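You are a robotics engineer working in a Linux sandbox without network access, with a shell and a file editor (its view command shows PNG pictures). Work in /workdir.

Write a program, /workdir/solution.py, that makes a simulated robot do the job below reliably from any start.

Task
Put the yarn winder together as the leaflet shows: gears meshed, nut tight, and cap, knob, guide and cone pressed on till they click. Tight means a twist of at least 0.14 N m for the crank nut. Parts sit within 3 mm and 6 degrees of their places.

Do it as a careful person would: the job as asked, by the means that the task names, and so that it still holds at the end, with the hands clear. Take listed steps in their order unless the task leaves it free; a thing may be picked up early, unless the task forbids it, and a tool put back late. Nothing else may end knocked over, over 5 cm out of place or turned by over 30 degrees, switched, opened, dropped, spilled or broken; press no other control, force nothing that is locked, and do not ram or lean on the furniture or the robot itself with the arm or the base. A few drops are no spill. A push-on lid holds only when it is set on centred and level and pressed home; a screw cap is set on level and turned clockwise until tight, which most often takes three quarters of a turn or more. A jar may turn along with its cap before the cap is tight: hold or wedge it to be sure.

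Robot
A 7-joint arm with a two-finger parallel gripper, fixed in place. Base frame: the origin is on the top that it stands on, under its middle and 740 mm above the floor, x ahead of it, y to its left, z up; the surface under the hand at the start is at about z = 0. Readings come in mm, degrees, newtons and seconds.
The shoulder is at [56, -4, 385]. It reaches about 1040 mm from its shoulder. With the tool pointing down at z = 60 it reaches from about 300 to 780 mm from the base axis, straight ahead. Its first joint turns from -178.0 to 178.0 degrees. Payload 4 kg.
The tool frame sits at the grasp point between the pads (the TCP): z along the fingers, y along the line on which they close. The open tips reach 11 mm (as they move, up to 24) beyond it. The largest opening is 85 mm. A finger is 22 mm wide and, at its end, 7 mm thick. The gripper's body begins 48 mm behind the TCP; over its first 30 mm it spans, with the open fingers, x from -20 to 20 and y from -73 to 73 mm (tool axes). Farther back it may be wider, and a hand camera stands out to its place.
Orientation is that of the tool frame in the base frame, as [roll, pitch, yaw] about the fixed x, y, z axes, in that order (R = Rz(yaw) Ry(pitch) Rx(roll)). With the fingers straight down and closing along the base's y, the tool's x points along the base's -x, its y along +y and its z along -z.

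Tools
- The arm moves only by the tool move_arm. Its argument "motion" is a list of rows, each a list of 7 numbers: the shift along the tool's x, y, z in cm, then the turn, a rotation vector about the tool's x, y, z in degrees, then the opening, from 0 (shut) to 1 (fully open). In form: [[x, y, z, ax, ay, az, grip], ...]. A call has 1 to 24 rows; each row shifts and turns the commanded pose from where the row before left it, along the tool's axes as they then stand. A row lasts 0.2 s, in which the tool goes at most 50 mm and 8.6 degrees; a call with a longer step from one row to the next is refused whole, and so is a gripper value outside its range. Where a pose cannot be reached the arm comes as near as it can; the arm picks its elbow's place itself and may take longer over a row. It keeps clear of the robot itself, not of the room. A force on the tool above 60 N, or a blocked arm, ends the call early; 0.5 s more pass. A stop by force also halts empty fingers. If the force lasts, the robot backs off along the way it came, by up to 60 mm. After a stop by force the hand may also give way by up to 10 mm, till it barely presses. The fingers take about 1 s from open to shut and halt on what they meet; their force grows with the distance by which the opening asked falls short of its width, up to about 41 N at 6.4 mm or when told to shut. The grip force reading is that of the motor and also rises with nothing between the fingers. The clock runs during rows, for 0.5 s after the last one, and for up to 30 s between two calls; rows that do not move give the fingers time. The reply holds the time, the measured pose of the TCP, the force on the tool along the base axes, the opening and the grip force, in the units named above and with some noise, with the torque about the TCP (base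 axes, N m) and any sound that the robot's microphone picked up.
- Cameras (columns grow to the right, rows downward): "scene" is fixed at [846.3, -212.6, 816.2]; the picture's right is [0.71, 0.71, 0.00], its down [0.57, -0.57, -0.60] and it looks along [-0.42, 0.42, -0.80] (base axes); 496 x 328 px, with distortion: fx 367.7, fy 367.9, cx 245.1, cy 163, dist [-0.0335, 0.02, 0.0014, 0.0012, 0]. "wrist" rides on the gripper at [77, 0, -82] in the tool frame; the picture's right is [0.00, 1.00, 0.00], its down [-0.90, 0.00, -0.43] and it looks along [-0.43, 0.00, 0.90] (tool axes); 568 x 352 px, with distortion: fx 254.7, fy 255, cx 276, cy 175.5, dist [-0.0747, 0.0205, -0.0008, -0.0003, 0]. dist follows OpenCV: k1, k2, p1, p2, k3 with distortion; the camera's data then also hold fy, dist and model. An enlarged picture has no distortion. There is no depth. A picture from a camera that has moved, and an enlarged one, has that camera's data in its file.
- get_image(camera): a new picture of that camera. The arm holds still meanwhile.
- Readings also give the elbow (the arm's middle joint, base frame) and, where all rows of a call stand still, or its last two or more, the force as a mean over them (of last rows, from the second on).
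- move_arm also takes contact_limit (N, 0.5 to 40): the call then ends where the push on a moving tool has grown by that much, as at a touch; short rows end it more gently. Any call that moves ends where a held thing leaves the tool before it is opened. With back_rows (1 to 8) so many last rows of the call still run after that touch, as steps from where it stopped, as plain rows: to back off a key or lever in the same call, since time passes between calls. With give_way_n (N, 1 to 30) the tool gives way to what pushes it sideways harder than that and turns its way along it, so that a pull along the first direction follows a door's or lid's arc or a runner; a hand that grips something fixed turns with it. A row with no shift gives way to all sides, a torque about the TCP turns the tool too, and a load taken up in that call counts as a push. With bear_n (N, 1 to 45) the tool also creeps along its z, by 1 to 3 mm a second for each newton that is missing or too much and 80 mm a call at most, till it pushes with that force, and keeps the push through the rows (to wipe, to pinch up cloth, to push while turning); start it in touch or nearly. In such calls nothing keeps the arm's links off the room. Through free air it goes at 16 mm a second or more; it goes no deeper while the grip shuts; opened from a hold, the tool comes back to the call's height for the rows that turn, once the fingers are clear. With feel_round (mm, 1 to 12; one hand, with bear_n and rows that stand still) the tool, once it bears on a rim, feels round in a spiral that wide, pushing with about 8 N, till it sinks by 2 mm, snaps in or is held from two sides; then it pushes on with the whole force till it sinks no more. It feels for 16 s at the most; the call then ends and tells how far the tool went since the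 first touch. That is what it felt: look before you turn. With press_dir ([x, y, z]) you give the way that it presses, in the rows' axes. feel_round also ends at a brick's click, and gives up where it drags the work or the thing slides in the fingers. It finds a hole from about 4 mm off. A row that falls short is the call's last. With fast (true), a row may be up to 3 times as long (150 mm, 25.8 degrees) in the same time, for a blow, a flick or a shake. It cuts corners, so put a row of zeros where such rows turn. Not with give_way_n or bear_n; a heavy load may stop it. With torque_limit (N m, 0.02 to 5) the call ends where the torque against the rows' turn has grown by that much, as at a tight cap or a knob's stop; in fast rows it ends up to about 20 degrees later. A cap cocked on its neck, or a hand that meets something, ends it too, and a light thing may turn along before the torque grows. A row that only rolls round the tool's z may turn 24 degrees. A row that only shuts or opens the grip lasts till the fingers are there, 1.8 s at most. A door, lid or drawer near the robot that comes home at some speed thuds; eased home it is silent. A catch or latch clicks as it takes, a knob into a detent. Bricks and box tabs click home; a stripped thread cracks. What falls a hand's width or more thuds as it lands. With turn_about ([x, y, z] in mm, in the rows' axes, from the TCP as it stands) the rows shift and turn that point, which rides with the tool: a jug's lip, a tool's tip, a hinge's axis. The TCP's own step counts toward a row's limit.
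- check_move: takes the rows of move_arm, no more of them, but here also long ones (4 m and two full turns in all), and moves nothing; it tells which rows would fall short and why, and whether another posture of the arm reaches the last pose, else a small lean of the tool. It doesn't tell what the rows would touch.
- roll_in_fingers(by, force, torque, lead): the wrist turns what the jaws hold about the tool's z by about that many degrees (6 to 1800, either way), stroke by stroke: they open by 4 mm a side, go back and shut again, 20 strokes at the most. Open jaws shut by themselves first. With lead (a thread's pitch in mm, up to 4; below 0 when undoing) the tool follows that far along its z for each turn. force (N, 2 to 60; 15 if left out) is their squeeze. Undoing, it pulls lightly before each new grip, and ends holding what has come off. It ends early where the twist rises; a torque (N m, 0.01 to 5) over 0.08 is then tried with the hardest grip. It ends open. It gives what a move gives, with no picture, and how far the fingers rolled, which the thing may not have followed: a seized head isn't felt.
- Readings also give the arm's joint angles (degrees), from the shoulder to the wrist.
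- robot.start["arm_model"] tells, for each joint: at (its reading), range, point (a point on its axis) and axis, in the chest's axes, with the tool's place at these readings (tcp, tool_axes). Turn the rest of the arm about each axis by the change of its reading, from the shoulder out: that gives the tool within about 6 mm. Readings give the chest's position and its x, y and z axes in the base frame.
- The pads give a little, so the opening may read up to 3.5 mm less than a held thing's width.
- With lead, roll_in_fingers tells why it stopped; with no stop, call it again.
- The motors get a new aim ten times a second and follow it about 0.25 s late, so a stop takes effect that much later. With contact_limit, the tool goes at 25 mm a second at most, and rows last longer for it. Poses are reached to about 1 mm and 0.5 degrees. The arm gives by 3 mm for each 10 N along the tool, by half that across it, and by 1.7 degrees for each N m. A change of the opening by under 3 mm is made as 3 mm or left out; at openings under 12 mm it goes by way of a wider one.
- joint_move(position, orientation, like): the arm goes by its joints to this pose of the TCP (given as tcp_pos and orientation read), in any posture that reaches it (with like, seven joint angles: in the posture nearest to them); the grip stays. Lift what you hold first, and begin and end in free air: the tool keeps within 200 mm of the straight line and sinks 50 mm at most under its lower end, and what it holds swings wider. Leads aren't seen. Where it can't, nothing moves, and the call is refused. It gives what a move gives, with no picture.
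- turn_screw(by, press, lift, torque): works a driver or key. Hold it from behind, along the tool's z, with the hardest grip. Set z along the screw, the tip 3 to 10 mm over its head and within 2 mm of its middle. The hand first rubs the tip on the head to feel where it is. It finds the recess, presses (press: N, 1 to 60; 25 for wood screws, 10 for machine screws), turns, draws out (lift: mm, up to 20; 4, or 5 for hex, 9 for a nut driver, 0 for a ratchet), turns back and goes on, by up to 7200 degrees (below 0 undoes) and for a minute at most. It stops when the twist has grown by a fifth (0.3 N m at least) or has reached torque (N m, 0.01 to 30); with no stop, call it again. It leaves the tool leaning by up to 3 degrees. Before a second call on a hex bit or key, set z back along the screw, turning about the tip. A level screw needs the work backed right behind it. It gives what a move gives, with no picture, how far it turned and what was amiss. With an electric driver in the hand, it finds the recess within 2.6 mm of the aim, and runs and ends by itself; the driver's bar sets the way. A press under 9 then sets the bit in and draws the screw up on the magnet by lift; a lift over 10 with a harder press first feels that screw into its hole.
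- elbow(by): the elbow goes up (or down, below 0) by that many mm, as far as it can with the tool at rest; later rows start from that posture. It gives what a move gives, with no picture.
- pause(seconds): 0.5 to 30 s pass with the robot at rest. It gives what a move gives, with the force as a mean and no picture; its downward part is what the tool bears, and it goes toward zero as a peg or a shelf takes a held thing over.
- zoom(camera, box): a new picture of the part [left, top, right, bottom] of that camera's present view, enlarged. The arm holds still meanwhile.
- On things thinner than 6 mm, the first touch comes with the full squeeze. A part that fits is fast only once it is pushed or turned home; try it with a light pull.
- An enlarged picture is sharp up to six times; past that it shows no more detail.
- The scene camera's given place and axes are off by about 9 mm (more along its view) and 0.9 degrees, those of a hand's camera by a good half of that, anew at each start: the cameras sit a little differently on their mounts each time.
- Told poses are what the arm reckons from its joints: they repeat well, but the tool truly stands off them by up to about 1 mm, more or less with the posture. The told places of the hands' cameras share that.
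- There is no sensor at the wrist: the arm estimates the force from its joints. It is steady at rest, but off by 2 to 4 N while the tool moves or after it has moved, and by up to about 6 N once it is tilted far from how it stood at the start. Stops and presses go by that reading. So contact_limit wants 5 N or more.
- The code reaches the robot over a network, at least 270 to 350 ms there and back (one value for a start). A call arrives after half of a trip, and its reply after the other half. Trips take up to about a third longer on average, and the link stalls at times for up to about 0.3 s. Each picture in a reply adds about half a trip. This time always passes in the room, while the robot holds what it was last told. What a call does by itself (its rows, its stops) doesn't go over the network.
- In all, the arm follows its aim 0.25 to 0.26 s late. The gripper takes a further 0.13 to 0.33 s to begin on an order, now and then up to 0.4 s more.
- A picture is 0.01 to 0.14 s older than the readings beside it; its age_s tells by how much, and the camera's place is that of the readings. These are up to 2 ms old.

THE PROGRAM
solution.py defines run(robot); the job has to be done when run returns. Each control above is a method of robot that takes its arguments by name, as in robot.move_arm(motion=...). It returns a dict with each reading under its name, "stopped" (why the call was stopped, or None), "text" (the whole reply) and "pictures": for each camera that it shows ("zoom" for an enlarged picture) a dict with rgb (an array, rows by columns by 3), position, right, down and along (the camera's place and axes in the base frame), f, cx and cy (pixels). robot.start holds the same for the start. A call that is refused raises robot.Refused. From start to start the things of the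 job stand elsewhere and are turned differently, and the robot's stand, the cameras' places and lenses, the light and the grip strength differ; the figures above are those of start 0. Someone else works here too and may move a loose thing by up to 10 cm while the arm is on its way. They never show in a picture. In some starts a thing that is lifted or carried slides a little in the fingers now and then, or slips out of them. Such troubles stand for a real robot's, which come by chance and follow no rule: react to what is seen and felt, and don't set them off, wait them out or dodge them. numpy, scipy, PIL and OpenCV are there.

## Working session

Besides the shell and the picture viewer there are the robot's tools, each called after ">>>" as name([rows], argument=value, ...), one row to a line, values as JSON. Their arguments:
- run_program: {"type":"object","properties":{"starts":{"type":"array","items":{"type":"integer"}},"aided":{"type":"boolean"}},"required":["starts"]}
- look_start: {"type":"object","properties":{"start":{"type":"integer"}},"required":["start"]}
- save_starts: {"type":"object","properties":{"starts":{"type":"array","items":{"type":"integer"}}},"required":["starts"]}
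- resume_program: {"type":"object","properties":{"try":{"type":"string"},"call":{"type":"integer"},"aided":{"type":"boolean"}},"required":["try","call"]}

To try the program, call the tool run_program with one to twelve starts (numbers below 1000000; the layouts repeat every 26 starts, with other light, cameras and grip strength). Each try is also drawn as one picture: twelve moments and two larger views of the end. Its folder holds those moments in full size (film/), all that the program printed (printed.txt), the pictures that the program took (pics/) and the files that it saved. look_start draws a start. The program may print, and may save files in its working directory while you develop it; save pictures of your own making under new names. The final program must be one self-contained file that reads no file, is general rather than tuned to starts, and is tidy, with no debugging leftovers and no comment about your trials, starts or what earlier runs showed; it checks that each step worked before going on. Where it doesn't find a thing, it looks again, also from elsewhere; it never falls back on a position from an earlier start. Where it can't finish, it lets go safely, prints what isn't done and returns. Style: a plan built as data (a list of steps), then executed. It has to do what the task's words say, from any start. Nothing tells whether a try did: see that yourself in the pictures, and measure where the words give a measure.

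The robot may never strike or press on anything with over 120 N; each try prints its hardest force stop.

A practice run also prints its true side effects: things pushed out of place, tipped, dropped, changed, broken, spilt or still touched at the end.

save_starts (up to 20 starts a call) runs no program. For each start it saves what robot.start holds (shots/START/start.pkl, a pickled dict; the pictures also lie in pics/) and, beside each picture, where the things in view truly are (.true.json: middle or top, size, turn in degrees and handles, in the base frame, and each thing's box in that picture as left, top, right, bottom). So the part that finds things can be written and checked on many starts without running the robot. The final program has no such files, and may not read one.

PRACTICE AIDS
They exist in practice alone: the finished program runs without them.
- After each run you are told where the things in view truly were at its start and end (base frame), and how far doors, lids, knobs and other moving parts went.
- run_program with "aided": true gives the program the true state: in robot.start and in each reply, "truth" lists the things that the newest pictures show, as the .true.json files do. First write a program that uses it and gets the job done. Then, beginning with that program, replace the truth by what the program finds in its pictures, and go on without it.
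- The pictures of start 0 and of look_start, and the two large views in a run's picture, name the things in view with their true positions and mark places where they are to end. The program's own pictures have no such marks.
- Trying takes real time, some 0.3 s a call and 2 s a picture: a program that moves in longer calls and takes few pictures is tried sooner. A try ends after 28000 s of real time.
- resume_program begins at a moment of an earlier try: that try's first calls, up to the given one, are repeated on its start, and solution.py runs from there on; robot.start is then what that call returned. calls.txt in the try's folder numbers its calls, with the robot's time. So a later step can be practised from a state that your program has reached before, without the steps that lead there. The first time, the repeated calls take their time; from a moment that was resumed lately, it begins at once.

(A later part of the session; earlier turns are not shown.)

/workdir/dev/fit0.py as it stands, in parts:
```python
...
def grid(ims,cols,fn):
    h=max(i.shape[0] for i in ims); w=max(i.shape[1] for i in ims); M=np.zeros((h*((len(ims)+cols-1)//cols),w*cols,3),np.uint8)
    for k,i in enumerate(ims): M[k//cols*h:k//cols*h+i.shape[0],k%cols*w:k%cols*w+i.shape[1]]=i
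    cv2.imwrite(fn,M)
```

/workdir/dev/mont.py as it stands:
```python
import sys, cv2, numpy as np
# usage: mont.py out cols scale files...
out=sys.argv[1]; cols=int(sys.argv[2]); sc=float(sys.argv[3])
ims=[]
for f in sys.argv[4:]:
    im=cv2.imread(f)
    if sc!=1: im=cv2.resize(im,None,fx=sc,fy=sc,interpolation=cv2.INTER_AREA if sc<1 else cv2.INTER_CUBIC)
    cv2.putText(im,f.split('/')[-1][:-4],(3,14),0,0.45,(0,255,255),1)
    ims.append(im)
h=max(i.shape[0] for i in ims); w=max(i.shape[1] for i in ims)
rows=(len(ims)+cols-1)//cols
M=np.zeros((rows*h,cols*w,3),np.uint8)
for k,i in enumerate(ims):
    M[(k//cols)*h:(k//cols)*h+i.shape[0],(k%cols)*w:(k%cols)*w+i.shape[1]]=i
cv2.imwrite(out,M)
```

```bash
cd /workdir; R=$(ls -d runs/* | tail -1); echo $R; grep -E "^(touch|press|pull|jaws|no|refu|H )|stopped|click|sound" $R/printed.txt | cut -c1-260; ls $R/pics | grep png | tr '\n' ' '
```

```text
runs/009_start1
jaws 356.0 [793.3, 261.1, 50.5] [-179.8, -45.1, 19.9] F [-0.6, 0.7, 1.8] T [-0.31, 0.61, 0.07] g 16.1 37.0 []
touch[402.2 253.8  61.5] 375.0 [402.2, 253.1, 63.7] [-179.9, -45.2, -69.9] F [1.1, -2.2, 1.7] T [0.02, 0.24, -0.09] g 16.1 36.5 ['stopped in row 9: the force on the tool changed by as much as was asked; ']
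press[402.2 253.1  60.7] 376.4 [402.3, 253.2, 63.6] [180.0, -45.4, -70.0] F [0.5, -3.2, 7.4] T [-0.06, 0.29, -0.11] g 16.1 36.3 []
press[402.2 253.1  57.7] 377.8 [402.3, 253.3, 63.4] [-180.0, -45.6, -70.1] F [-0.9, -3.7, 13.9] T [-0.16, 0.28, -0.12] g 16.1 37.0 []
press[402.2 253.1  54.7] 379.2 [402.2, 253.2, 62.5] [180.0, -45.7, -70.1] F [-1.8, -2.3, 19.9] T [-0.2, 0.49, -0.22] g 16.1 37.2 ['heard: snap']
press[402.2 253.1  51.7] 380.7 [402.2, 253.3, 62.5] [180.0, -45.7, -70.2] F [-2.4, -4.0, 26.0] T [-0.19, 0.53, -0.25] g 16.1 36.7 []
press[402.2 253.1  48.7] 382.1 [402.2, 253.4, 62.4] [180.0, -45.9, -70.3] F [-3.6, -4.6, 33.1] T [-0.25, 0.59, -0.29] g 16.1 36.8 []
press[402.2 253.1  45.7] 383.5 [402.2, 253.5, 62.2] [180.0, -46.2, -70.2] F [-5.2, -5.1, 39.5] T [-0.41, 0.54, -0.21] g 16.1 37.0 []
pull[402.2 253.1  63.7] 385.2 [402.2, 252.9, 62.3] [-179.9, -45.5, -70.1] F [2.0, -1.4, -1.4] T [-0.34, 0.32, -0.14] g 16.1 36.5 []
jaws 386.8 [402.0, 254.0, 63.4] [-179.8, -45.0, -70.2] F [1.2, -2.0, 0.5] T [0.19, 0.35, -0.16] g 40.3 0.1 []
jaws 391.9 [388.0, 293.2, 229.4] [-179.8, -45.0, -70.2] F [0.2, -1.4, -0.7] T [-0.05, 0.18, -0.1] g 60.5 0.0 []
jaws 400.5 [606.9, 139.9, 37.5] [-179.8, -37.3, -124.6] F [1.8, -2.3, 2.1] T [0.15, 0.13, -0.25] g 36.0 36.4 []
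H [[-0.6187191535489817, 0.18502827628388036, -0.7635123744950356, 55.9120018193172], [0.5015939375400569, 0.8410312832582717, -0.20265710548610472, 4.863770531666546], [0.6046404972003556, -0.5083610110505726, -0.6131712253432529, 38.396915141264856], [0.0, 0
[561.7  51.   33. ] 409.3 [561.8, 50.9, 37.4] [179.9, -37.1, -104.4] F [1.6, -1.1, 1.5] T [-0.07, 0.28, -0.33] g 36.0 36.5 ['stopped in row 7: the force on the tool changed by as much as was asked; ']
jaws 410.7 [561.8, 50.9, 37.3] [179.9, -37.1, -104.5] F [1.9, -1.2, 0.5] T [-0.05, 0.24, -0.33] g 60.1 0.0 []
jaws 414.6 [560.8, 51.1, 229.7] [179.9, -37.1, -104.5] F [0.7, -1.1, 0.2] T [0.0, 0.18, -0.18] g 40.0 0.0 []
jaws 425.8 [624.1, 92.9, 26.3] [-179.9, -0.1, -0.2] F [-0.3, -1.5, 1.5] T [0.08, 0.11, 0.0] g 17.7 37.1 []
touch[525.5 245.4  60. ] 433.6 [525.2, 244.8, 70.4] [-179.9, -0.1, -0.2] F [-0.4, -0.4, 2.1] T [-0.11, 0.13, 0.14] g 17.7 37.0 ['stopped in row 7: the force on the tool changed by as much as was asked; ']
press[525.2 244.8  67.4] 435.1 [525.4, 244.8, 70.2] [-179.9, -0.1, -0.2] F [-1.9, -1.1, 7.2] T [-0.16, 0.16, 0.16] g 17.7 37.3 []
press[525.2 244.8  64.4] 436.5 [525.2, 244.7, 68.9] [-179.9, 0.0, -0.2] F [-4.2, -3.7, 11.6] T [0.04, 0.19, 0.14] g 17.7 36.8 ['heard: snap']
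press[525.2 244.8  61.4] 437.9 [525.2, 244.8, 68.8] [-179.9, -0.1, -0.3] F [-5.1, -5.6, 17.0] T [0.06, 0.27, 0.14] g 17.7 37.4 []
press[525.2 244.8  58.4] 439.2 [525.3, 244.8, 68.6] [-180.0, -0.1, -0.2] F [-7.5, -6.7, 22.3] T [0.03, 0.16, 0.14] g 17.7 36.8 []
press[525.2 244.8  55.4] 440.8 [526.1, 244.7, 66.5] [-180.0, -0.1, -0.2] F [-8.1, -7.8, 24.6] T [0.13, 0.12, 0.16] g 17.7 36.3 []
press[525.2 244.8  52.4] 442.2 [526.1, 244.7, 65.8] [-179.9, -0.1, -0.2] F [-9.2, -8.5, 28.8] T [0.08, 0.23, 0.16] g 17.7 37.0 []
pull[525.2 244.8  67.3] 443.9 [526.1, 244.7, 65.8] [-179.9, -0.3, -0.2] F [1.7, -3.2, -0.2] T [0.2, -0.06, 0.15] g 17.7 36.1 []
jaws 445.4 [525.4, 245.3, 66.8] [-180.0, 0.2, -0.2] F [1.6, -1.0, 1.1] T [0.08, 0.25, 0.08] g 39.7 0.1 []
no ik [777.62   -14.1695 230.    ]
119_zoom.png 121_zoom.png 122_zoom.png 127_wrist.png 130_wrist.png 136_wrist.png 144_wrist.png 147_wrist.png 156_wrist.png 164_wrist.png 169_wrist.png 181_wrist.png 185_wrist.png 
```

```bash
cd /workdir; R=runs/009_start1/pics; python3 dev/mont.py out/m.png 3 0.9 $R/119_zoom.png $R/121_zoom.png $R/122_zoom.png $R/130_wrist.png $R/136_wrist.png $R/156_wrist.png; cat $R/119_zoom.json; grep -n "" runs/009_start1/calls.txt | tail -2
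```

```text
{"position": [-131.4, 52.9, 626.5], "right": [0.2564, -0.9666, 0.0], "down": [-0.5864, -0.1555, -0.7949], "along": [0.7684, 0.2038, -0.6067], "f": 907.4, "cx": 59.1, "cy": 290.7, "age_s": 0.035}150:150 447.3 s move_arm
151:151 447.6 s get_image
```

View /workdir/out/m.png

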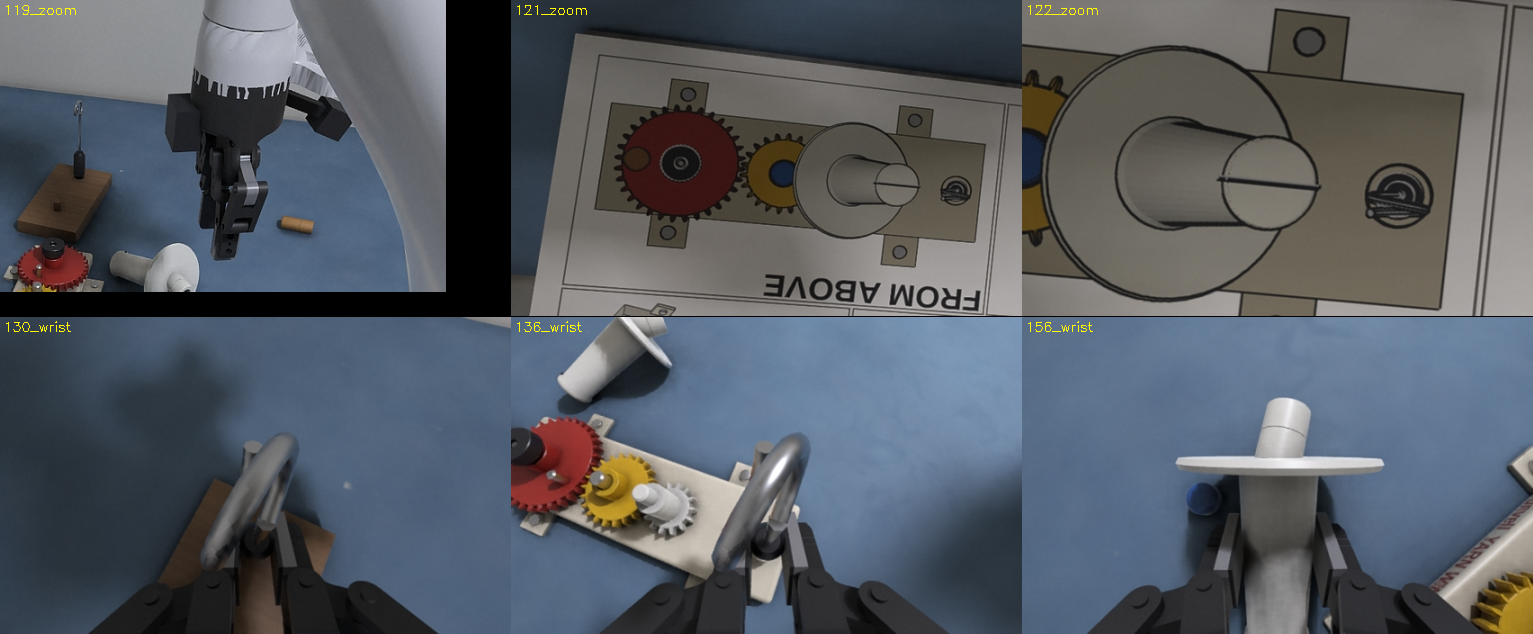

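```bash
cd /workdir
mkdir -p src; cat > src/00_head.py <<'E'
"""Puts the yarn winder together as its leaflet shows.

The hand camera surveys the table and is calibrated on the winder's base. Each part is then found
by its colour, measured by fitting its outline, taken with a grasp that is planned clear of
everything else, and fitted by feel. Lengths are in mm, angles in degrees and forces in N; a pose
is a 4 x 4 matrix in the robot's base frame.
"""
import itertools
import math
from dataclasses import dataclass, field

import cv2
import numpy as np
from scipy import ndimage
from scipy.spatial.transform import Rotation

UP = np.array([0.0, 0.0, 1.0])


class Setback(Exception):
    """Something did not go as planned; the step may be tried again."""


# ------------------------------------------------------------------------------------- geometry

def frame(place=(0, 0, 0), axes=None):
    pose = np.eye(4)
    pose[:3, 3] = place
    if axes is not None:
        pose[:3, :3] = axes
    return pose


def turn(*vector):
    """The rotation matrix of a rotation vector given in degrees."""
    return cv2.Rodrigues(np.radians(np.array(vector, float)))[0]


def turn_of(axes):
    return np.degrees(Rotation.from_matrix(axes).as_rotvec())


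def spun(pose, angle):
    """The pose turned about its own z."""
    return pose @ frame(axes=turn(0, 0, angle))


def shifted(pose, shift):
    return frame(pose[:3, 3] + shift, pose[:3, :3])


def inverse(pose):
    return frame(-pose[:3, 3] @ pose[:3, :3], pose[:3, :3].T)


def carry(pose, points):
    return np.asarray(points, float) @ pose[:3, :3].T + pose[:3, 3]


def unit(vectors):
    return vectors / (np.linalg.norm(vectors, axis=-1, keepdims=True) + 1e-12)


def length(vector):
    return float(np.linalg.norm(vector))


def angle_between(a, b):
    return math.degrees(math.acos(np.clip(unit(a) @ unit(b), -1, 1)))


def heading(vector):
    return math.degrees(math.atan2(vector[1], vector[0]))


def wrapped(angle):
    return (angle + 180) % 360 - 180


def pointing(yaw, tilt):
    """Axes whose z leans by `tilt` from the vertical towards the heading `yaw`."""
    return turn(0, 0, yaw) @ turn(0, tilt, 0)


def circle(count):
    angles = np.arange(count) * 2 * np.pi / count
    return np.c_[np.cos(angles), np.sin(angles), np.zeros(count)]


def line(start, end, step=45.0, swing=8.0):
    """Poses from `start` (left out) straight to `end`, at most `step` mm and `swing` deg apart."""
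    shift = end[:3, 3] - start[:3, 3]
    twist = turn_of(start[:3, :3].T @ end[:3, :3])
    count = max(1, math.ceil(max(length(shift) / step, length(twist) / swing)))
    return [frame(start[:3, 3] + shift * t, start[:3, :3] @ turn(*twist * t))
            for t in np.arange(1, count + 1) / count]


E
cat > src/10_shapes.py <<'E'
# --------------------------------------------------------------------------------------- shapes

class Solid:
    """A box, or a cylinder about its z: what clearances and lines of sight are reckoned with."""

    def __init__(self, pose, half, is_round=False):
        self.pose, self.half, self.is_round = pose, np.array(half, float), is_round
        self.back = inverse(pose)
        rim = circle(16) if is_round else np.array([[1, 1, 0], [-1, 1, 0], [-1, -1, 0], [1, -1, 0]])
        self.corners = carry(pose, np.vstack([rim - UP, rim + UP]) * self.half)

    def moved(self, pose):
        return Solid(pose @ self.pose, self.half, self.is_round)

    def distance(self, points):
        local = np.abs(carry(self.back, points))
        if self.is_round:
            over = np.stack([np.hypot(local[..., 0], local[..., 1]) - self.half[0],
                             local[..., 2] - self.half[2]], -1)
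        else:
            over = local - self.half
        return np.linalg.norm(np.maximum(over, 0), axis=-1) + np.minimum(over.max(-1), 0)

    def hides(self, points, eye):
        """Whether the solid stands between each point and the eye."""
        origin = carry(self.back, eye)
        rays = carry(self.back, points) - origin + 1e-9
        ends = np.stack([(-self.half - origin) / rays, (self.half - origin) / rays])
        enter, leave = ends.min(0).max(-1), ends.max(0).min(-1)
        if self.is_round:
            a, b = (rays[:, :2] ** 2).sum(1), rays[:, :2] @ origin[:2]
            root = np.sqrt(np.maximum(b * b - a * (origin[:2] @ origin[:2] - self.half[0] ** 2), 0))
            enter, leave = np.maximum(enter, (-b - root) / a), np.minimum(leave, (root - b) / a)
        return np.maximum(enter, 0) < np.minimum(leave, 1 - 1.5 / np.linalg.norm(rays, axis=1))

    def surface(self, step):
        spans = [np.linspace(-h, h, math.ceil(2 * h / step) + 1) for h in self.half]
        if self.is_round:
            radius, top = self.half[0], self.half[2]
            rings = [(radius, z) for z in spans[2]]
            rings += [(r, z) for r in np.arange(radius - step, 0, -step) for z in (-top, top)]
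            local = np.vstack([circle(math.ceil(6.3 * r / step) + 2) * r + UP * z for r, z in rings])
        else:
            local = np.stack(np.meshgrid(*spans), -1).reshape(-1, 3)
            local = local[(np.abs(local) > self.half - 1e-6).any(1)]
        return carry(self.pose, local)


def box(xs, ys, zs, pose=frame()):
    spans = np.array([xs, ys, zs], float)
    return Solid(pose @ frame(spans.mean(1)), np.abs(spans[:, 1] - spans[:, 0]) / 2)


def drum(radius, low, high, pose=frame()):
    return Solid(pose @ frame(UP * (low + high) / 2), (radius, radius, (high - low) / 2), True)


class Lathe:
    """A turned form. Its profile lists (radius, height): outwards, up the side, and inwards."""

    def __init__(self, profile, pose=frame(), lowest_edge=-1.0):
        self.profile, self.pose, self.back = np.array(profile, float), pose, inverse(pose)
        self.steps = np.diff(self.profile, axis=0)
        normals = unit(self.steps[:, ::-1] * (1, -1))
        points, tangents, sides, marks = [], [], [], []
        for i, (radius, z) in enumerate(self.profile[1:-1]):
            if z >= lowest_edge:
                rim = circle(int(np.clip(3.2 * radius, 14, 64)))
                points.append(rim * radius + UP * z)
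                tangents.append(np.cross(UP, rim))
                sides.append(np.stack([rim * n[0] + UP * n[1] for n in normals[i:i + 2]], 1))
                marks.append(np.full(len(rim), normals[i] @ normals[i + 1] < 0.8))
        self.rims = [np.concatenate(part) for part in (points, tangents, sides, marks)]
        self.walls = np.array([(*(start + step * t), step[0] / step[1])
                               for start, step in zip(self.profile, self.steps)
                               if step[1] > 1.4 and start[1] >= lowest_edge
                               for t in (np.arange(0.5, step[1] / 2.2) * 2.2 / step[1])]).reshape(-1, 3)

    def edges(self, eye):
        """Points, tangents and outward normals (zero at a crease) of the edges that face the eye."""
        eye = carry(self.back, eye)
        points, tangents, outward = facing_edges(*self.rims, eye)
        radius, z, slope = self.walls.T
        cosine = (radius + slope * (eye[2] - z)) / (math.hypot(eye[0], eye[1]) + 1e-9)
        seen = np.abs(cosine) < 1
        for side in (-1, 1):
            angle = math.atan2(eye[1], eye[0]) + side * np.arccos(cosine[seen])
            out = np.c_[np.cos(angle), np.sin(angle), 0 * angle]
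            points = np.vstack([points, out * radius[seen, None] + UP * z[seen, None]])
            tangents = np.vstack([tangents, out * slope[seen, None] + UP])
            outward = np.vstack([outward, out])
        axes = self.pose[:3, :3].T
        return carry(self.pose, points), tangents @ axes, outward @ axes

    def contains(self, points):
        local = carry(self.back, points)
        radius, z = np.hypot(local[..., 0], local[..., 1]), local[..., 2]
        inside = np.zeros(z.shape, bool)
        for (r0, z0), (dr, dz) in zip(self.profile, self.steps):
            if dz:
                inside ^= ((z0 > z) != (z0 + dz > z)) & (radius + 0.15 * np.sign(dz) < r0 + (z - z0) * dr / dz)
        return inside


class Slab:
    """A box whose straight edges are fitted, apart from those that lie on the table."""

    def __init__(self, solid, step=6.0):
        self.solid = solid
        rows = []
        for along, a, b in ((0, 1, 2), (1, 0, 2), (2, 0, 1)):
            for side_a, side_b in itertools.product((-1, 1), (1,) if along < 2 else (-1, 1)):
                normals = np.eye(3)[[a, b]] * [[side_a], [side_b]]
                for t in np.arange(step / 2 - solid.half[along], solid.half[along] - 2, step):
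                    rows.append((normals.sum(0) * solid.half + np.eye(3)[along] * t, np.eye(3)[along], normals))
        points, tangents, sides = map(np.array, zip(*rows))
        axes = solid.pose[:3, :3].T
        self.rims = carry(solid.pose, points), tangents @ axes, sides @ axes, np.zeros(len(rows), bool)

    def edges(self, eye):
        return facing_edges(*self.rims, eye)

    def contains(self, points):
        return self.solid.distance(points) < -0.2


def facing_edges(points, tangents, sides, creased, eye):
    facing = np.einsum('nsk,nk->ns', sides, eye - points) > 0
    outline = facing[:, 0] != facing[:, 1]
    seen = outline | (facing[:, 0] & creased)
    return points[seen], tangents[seen], (unit(sides.sum(1)) * outline[:, None])[seen]


class Shape:
    """A rigid thing: exact `forms` for fitting its edges, and `solids` for its bulk."""

    def __init__(self, forms, solids, step=3.0):
        self.forms, self.solids = forms, solids
        self.cloud = np.vstack([solid.surface(step) for solid in solids])
        self.middle = (self.cloud.min(0) + self.cloud.max(0)) / 2
        self.radius = np.linalg.norm(self.cloud - self.middle, axis=1).max()

    def edges(self, eye):
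        """The edges that the shape does not hide itself: points, tangents, outward normals."""
        points, tangents, outward = map(np.vstack, zip(*(form.edges(eye) for form in self.forms)))
        reach = np.cumsum(np.linspace(0.8, 3.0, 40))
        rays = points[:, None] + unit(eye - points)[:, None] * reach[reach < 2 * self.radius, None]
        seen = ~np.any([form.contains(rays).any(1) for form in self.forms], axis=0)
        return points[seen], tangents[seen], outward[seen]


def rounded_top(radius, top, rounding):
    return [(radius - rounding * (1 - math.cos(a)), top - rounding * (1 - math.sin(a)))
            for a in np.radians([0, 30, 60, 90])] + [(0, top)]


def bore_mouth(radius, depth):
    return [(0, depth), (radius, depth), (radius, 1.1), (radius + 1.1, 0)]


def pin(radius, low, top):
    return [(radius, low), (radius, top - 1.1), (radius - 1.1, top), (0, top)]


def wheel(root, hub):
    profile = [(5.15, 0), (root, 0), (root, 10), (hub, 10), (hub, 24), (6.2, 24), (5.15, 22.9), (5.15, 0)]
    return Lathe(profile, lowest_edge=8), [drum(root + 4.6, 0, 10), drum(hub, 10, 24)]


def at_x(x):
    return frame((x, 0, 0))


# The base's frame lies on the table under the idler's axle; its x points to the crank's axle.
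SOCKET, SPINDLE, AXLE, CRANK = at_x(-120.4), at_x(-45.4), at_x(0), at_x(67.8)
WASHER = [(0, 16), (10, 16), (10, 18)]
PLATE = box((-136, 115.5), (-36.2, 36.2), (0, 15.6))
TABS = [box((x - 12, x + 12), (side * 36, side * 59.5), (0, 3)) for x in (-84.5, 70) for side in (-1, 1)]
BASE = Shape(
    [Lathe(WASHER + pin(4, 18, 50), SPINDLE), Lathe(WASHER + pin(5, 18, 52.5), AXLE),
     Lathe(WASHER + [(5, 18), (5, 42)] + pin(2.95, 42, 56), CRANK),
     Lathe([(0, 16), (10.9, 16), (10.9, 36), (6.2, 36), (4.7, 34.5), (4.7, 18), (0, 18)], SOCKET), Slab(PLATE)],
    [PLATE, *TABS, drum(4, 16, 50, SPINDLE), drum(5, 16, 52.5, AXLE), drum(5, 16, 42, CRANK),
     drum(3, 42, 56, CRANK), drum(11, 16, 36, SOCKET)], step=4)

BLOCK_BODY = box((-75, 75), (-40, 40), (0, 20))
BLOCK_HOLE = frame((49.5, 0, 4))
BLOCK = Shape([Slab(BLOCK_BODY), Lathe([(0, 20)] + pin(5, 20, 33), at_x(-35))],
              [BLOCK_BODY, drum(5, 20, 33, at_x(-35))], step=5)

# The leaflet's frame lies under the middle of its lower edge; it leans back towards +y.
LEAFLET_BOARD = box((-210, 210), (0, 297), (-3, 0), frame(axes=turn(63.5, 0, 0)))
LEAFLET = Shape([Slab(LEAFLET_BOARD, 15)], [LEAFLET_BOARD, box((-210, 210), (0, 195), (0, 3)),
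                                            box((-210, 210), (100, 195), (0, 200))], step=15)

CRANK_PIN = at_x(28)
BARREL = frame((0, 0, 24), turn(0, 22, 0))
EYELET = frame((0, 0, 120), turn(90, 0, 0))
IDLER_FORM, IDLER_BULK = wheel(24.9, 9.5)
CRANK_FORM, CRANK_BULK = wheel(37.2, 10.8)

SMALL_GEAR = Shape([Lathe([(0, 0), (14.9, 0), (14.9, 10), (9.5, 10), (9.5, 40)] + pin(5, 40, 54), lowest_edge=8)],
                   [drum(19.5, 0, 10), drum(9.5, 10, 40), drum(5, 40, 54)])
IDLER_GEAR = Shape([IDLER_FORM], IDLER_BULK)
CRANK_GEAR = Shape([CRANK_FORM, Lathe([(0, 10)] + pin(3.35, 10, 26), CRANK_PIN)],
                   CRANK_BULK + [drum(3.5, 10, 26, CRANK_PIN)])
NUT = Shape([Lathe([(3.2, 0), (12.8, 0), (12.8, 14.5), (3.2, 14.5), (3.2, 0)])], [drum(13, 0, 15)])
CAP = Shape([Lathe(bore_mouth(5, 10) + [(9, 0)] + rounded_top(9, 15, 2.8))], [drum(9, 0, 15)])
KNOB = Shape([Lathe(bore_mouth(3.7, 15) + [(8.45, 0)] + rounded_top(8.45, 40, 3.8))], [drum(8.5, 0, 40)])
GUIDE = Shape([Lathe([(0, 0), (3.4, 0), (4.5, 1.1), (4.5, 16), (8, 16), (8, 49), (3.5, 55), (1.7, 55),
                      (1.7, 109), (0, 109)]),
               Lathe([(9.4 + 1.6 * math.cos(a), 2 * math.sin(a)) for a in np.radians(np.arange(-120, 301, 60))],
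                     EYELET, -3)],
              [drum(4.5, 0, 16), drum(8, 16, 53), drum(1.8, 53, 109), drum(11, -3, 3, EYELET)])
CONE = Shape([Lathe([(0, 0), (41.8, 0), (41.8, 4.1), (17.8, 4.1), (14.6, 83), (16, 84), (16, 88), (14, 90), (0, 90)],
                    BARREL),
              Lathe(bore_mouth(5.2, 13) + [(10.45, 0), (10.45, 28), (0, 28)])],
             [drum(42, 0, 4, BARREL), drum(17.3, 4, 44, BARREL), drum(15.8, 44, 90, BARREL), drum(10.5, 0, 24)])

STAND = [box((-110, 130), (-170, 190), (0, 102))]


def fingertip(gap):
    """How far the fingertips reach beyond the TCP at this opening."""
    return 11 + 0.95 * (math.sqrt(57.1 ** 2 - (gap / 2 - 5) ** 2) - 43)


def fingers(gap, widest=None):
    """The fingers in the tool's frame, at one opening or swept from `gap` to `widest`."""
    inner, outer = gap / 2, (widest or gap) / 2
    tip, back = fingertip(gap), fingertip(widest or gap)
    solids = [box((-20, 20), np.array([-1, 1]) * max(66, outer + 31), (-95, tip - 56))]
    for side in (-1, 1):
        solids += [box((-11, 11), (side * inner, side * (outer + 7.5)), (back - 38, tip)),
                   box((-11, 11), (side * inner, side * (outer + 14)), (back - 42, tip - 17)),
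                   box((-15, 15), (side * (inner + 1), side * (outer + 32)), (back - 60, tip - 37))]
    return solids


WRIST = [drum(40, -110, -62), drum(47, -345, -100), box((-68, -35), (-22, 22), (-125, -75)),
         box((-17, 17), (-25, 25), (-30, 2), frame((77, 0, -82), turn(0, -25.5, 0))),
         box((30, 80), (-15, 15), (-125, -98)), box((30, 85), (-50, 50), (-185, -135))]


E
cat > dev/t_hand.py <<'E'
import sys,pickle,json; sys.path.insert(0,'/workdir/dev')
exec(open('/workdir/src/00_head.py').read()); exec(open('/workdir/src/10_shapes.py').read())
from fit0 import grid
def draw(im,p,solids,T,col,sc=1,off=(0,0)):
    C=frame(p['position'],np.array([p['right'],p['down'],p['along']]).T)
    for s in solids:
        q=carry(inverse(C)@T,s.corners)
        if (q[:,2]<5).any(): continue
        xy=q[:,:2]/q[:,2:]; 
        if 'dist' in p: r2=np.minimum((xy**2).sum(1,keepdims=True),2); xy=xy*(1+p['dist'][0]*r2+p['dist'][1]*r2**2)
        uv=((xy*p['f']+[p['cx'],p['cy']]+off+.5)*sc).astype(np.int32); n=len(uv)//2
        cv2.polylines(im,[uv[:n],uv[n:]],True,col,1,cv2.LINE_AA); cv2.polylines(im,[cv2.convexHull(uv)],True,col,1,cv2.LINE_AA)
def pose(r): return frame(r['tcp_pos'],Rotation.from_euler('xyz',r['orientation'],degrees=True).as_matrix())
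ims=[]
for i in (21,24,5):
    s=pickle.load(open(f'/workdir/shots/{i}/start.pkl','rb')); p=s['pictures']['scene']; im=p['rgb'][:,:,::-1].copy(); draw(im,p,STAND,frame(),(0,255,0)); draw(im,p,WRIST+fingers(85),pose(s),(0,255,255)); ims.append(im)
for f,T,g in (('007_start1/pics/004',frame([479.8,59.6,149.7],turn(180,0,0)),19.5),('009_start1/pics/119',frame([480,60,200],turn(0,0,110)@np.diag([-1,1,-1.])),40)):
    p=json.load(open(f'/workdir/runs/{f}_zoom.json')); im=cv2.imread(f'/workdir/runs/{f}_zoom.png'); draw(im,p,WRIST+fingers(g),T,(0,255,255)); ims.append(im)
L=pickle.load(open('/workdir/runs/007_start1/log.pkl','rb')); l=L[3]; p=dict(l['pic']); C=frame(p['position'],np.array([p['right'],p['down'],p['along']]).T)@frame([-3.8,-4.5,11.2],turn(-.5,.13,.43)); p.update(position=C[:3,3],right=C[:3,0],down=C[:3,1],along=C[:3,2])
im=(p['rgb'][:,:,::-1]*1.0).clip(0,255).astype(np.uint8).copy(); draw(im,p,fingers(20.1),l['tool'],(0,255,255)); ims.append(im)
grid(ims,3,'/workdir/out/m.png')
E
python3 dev/t_hand.py
```

```text
(no output)
```

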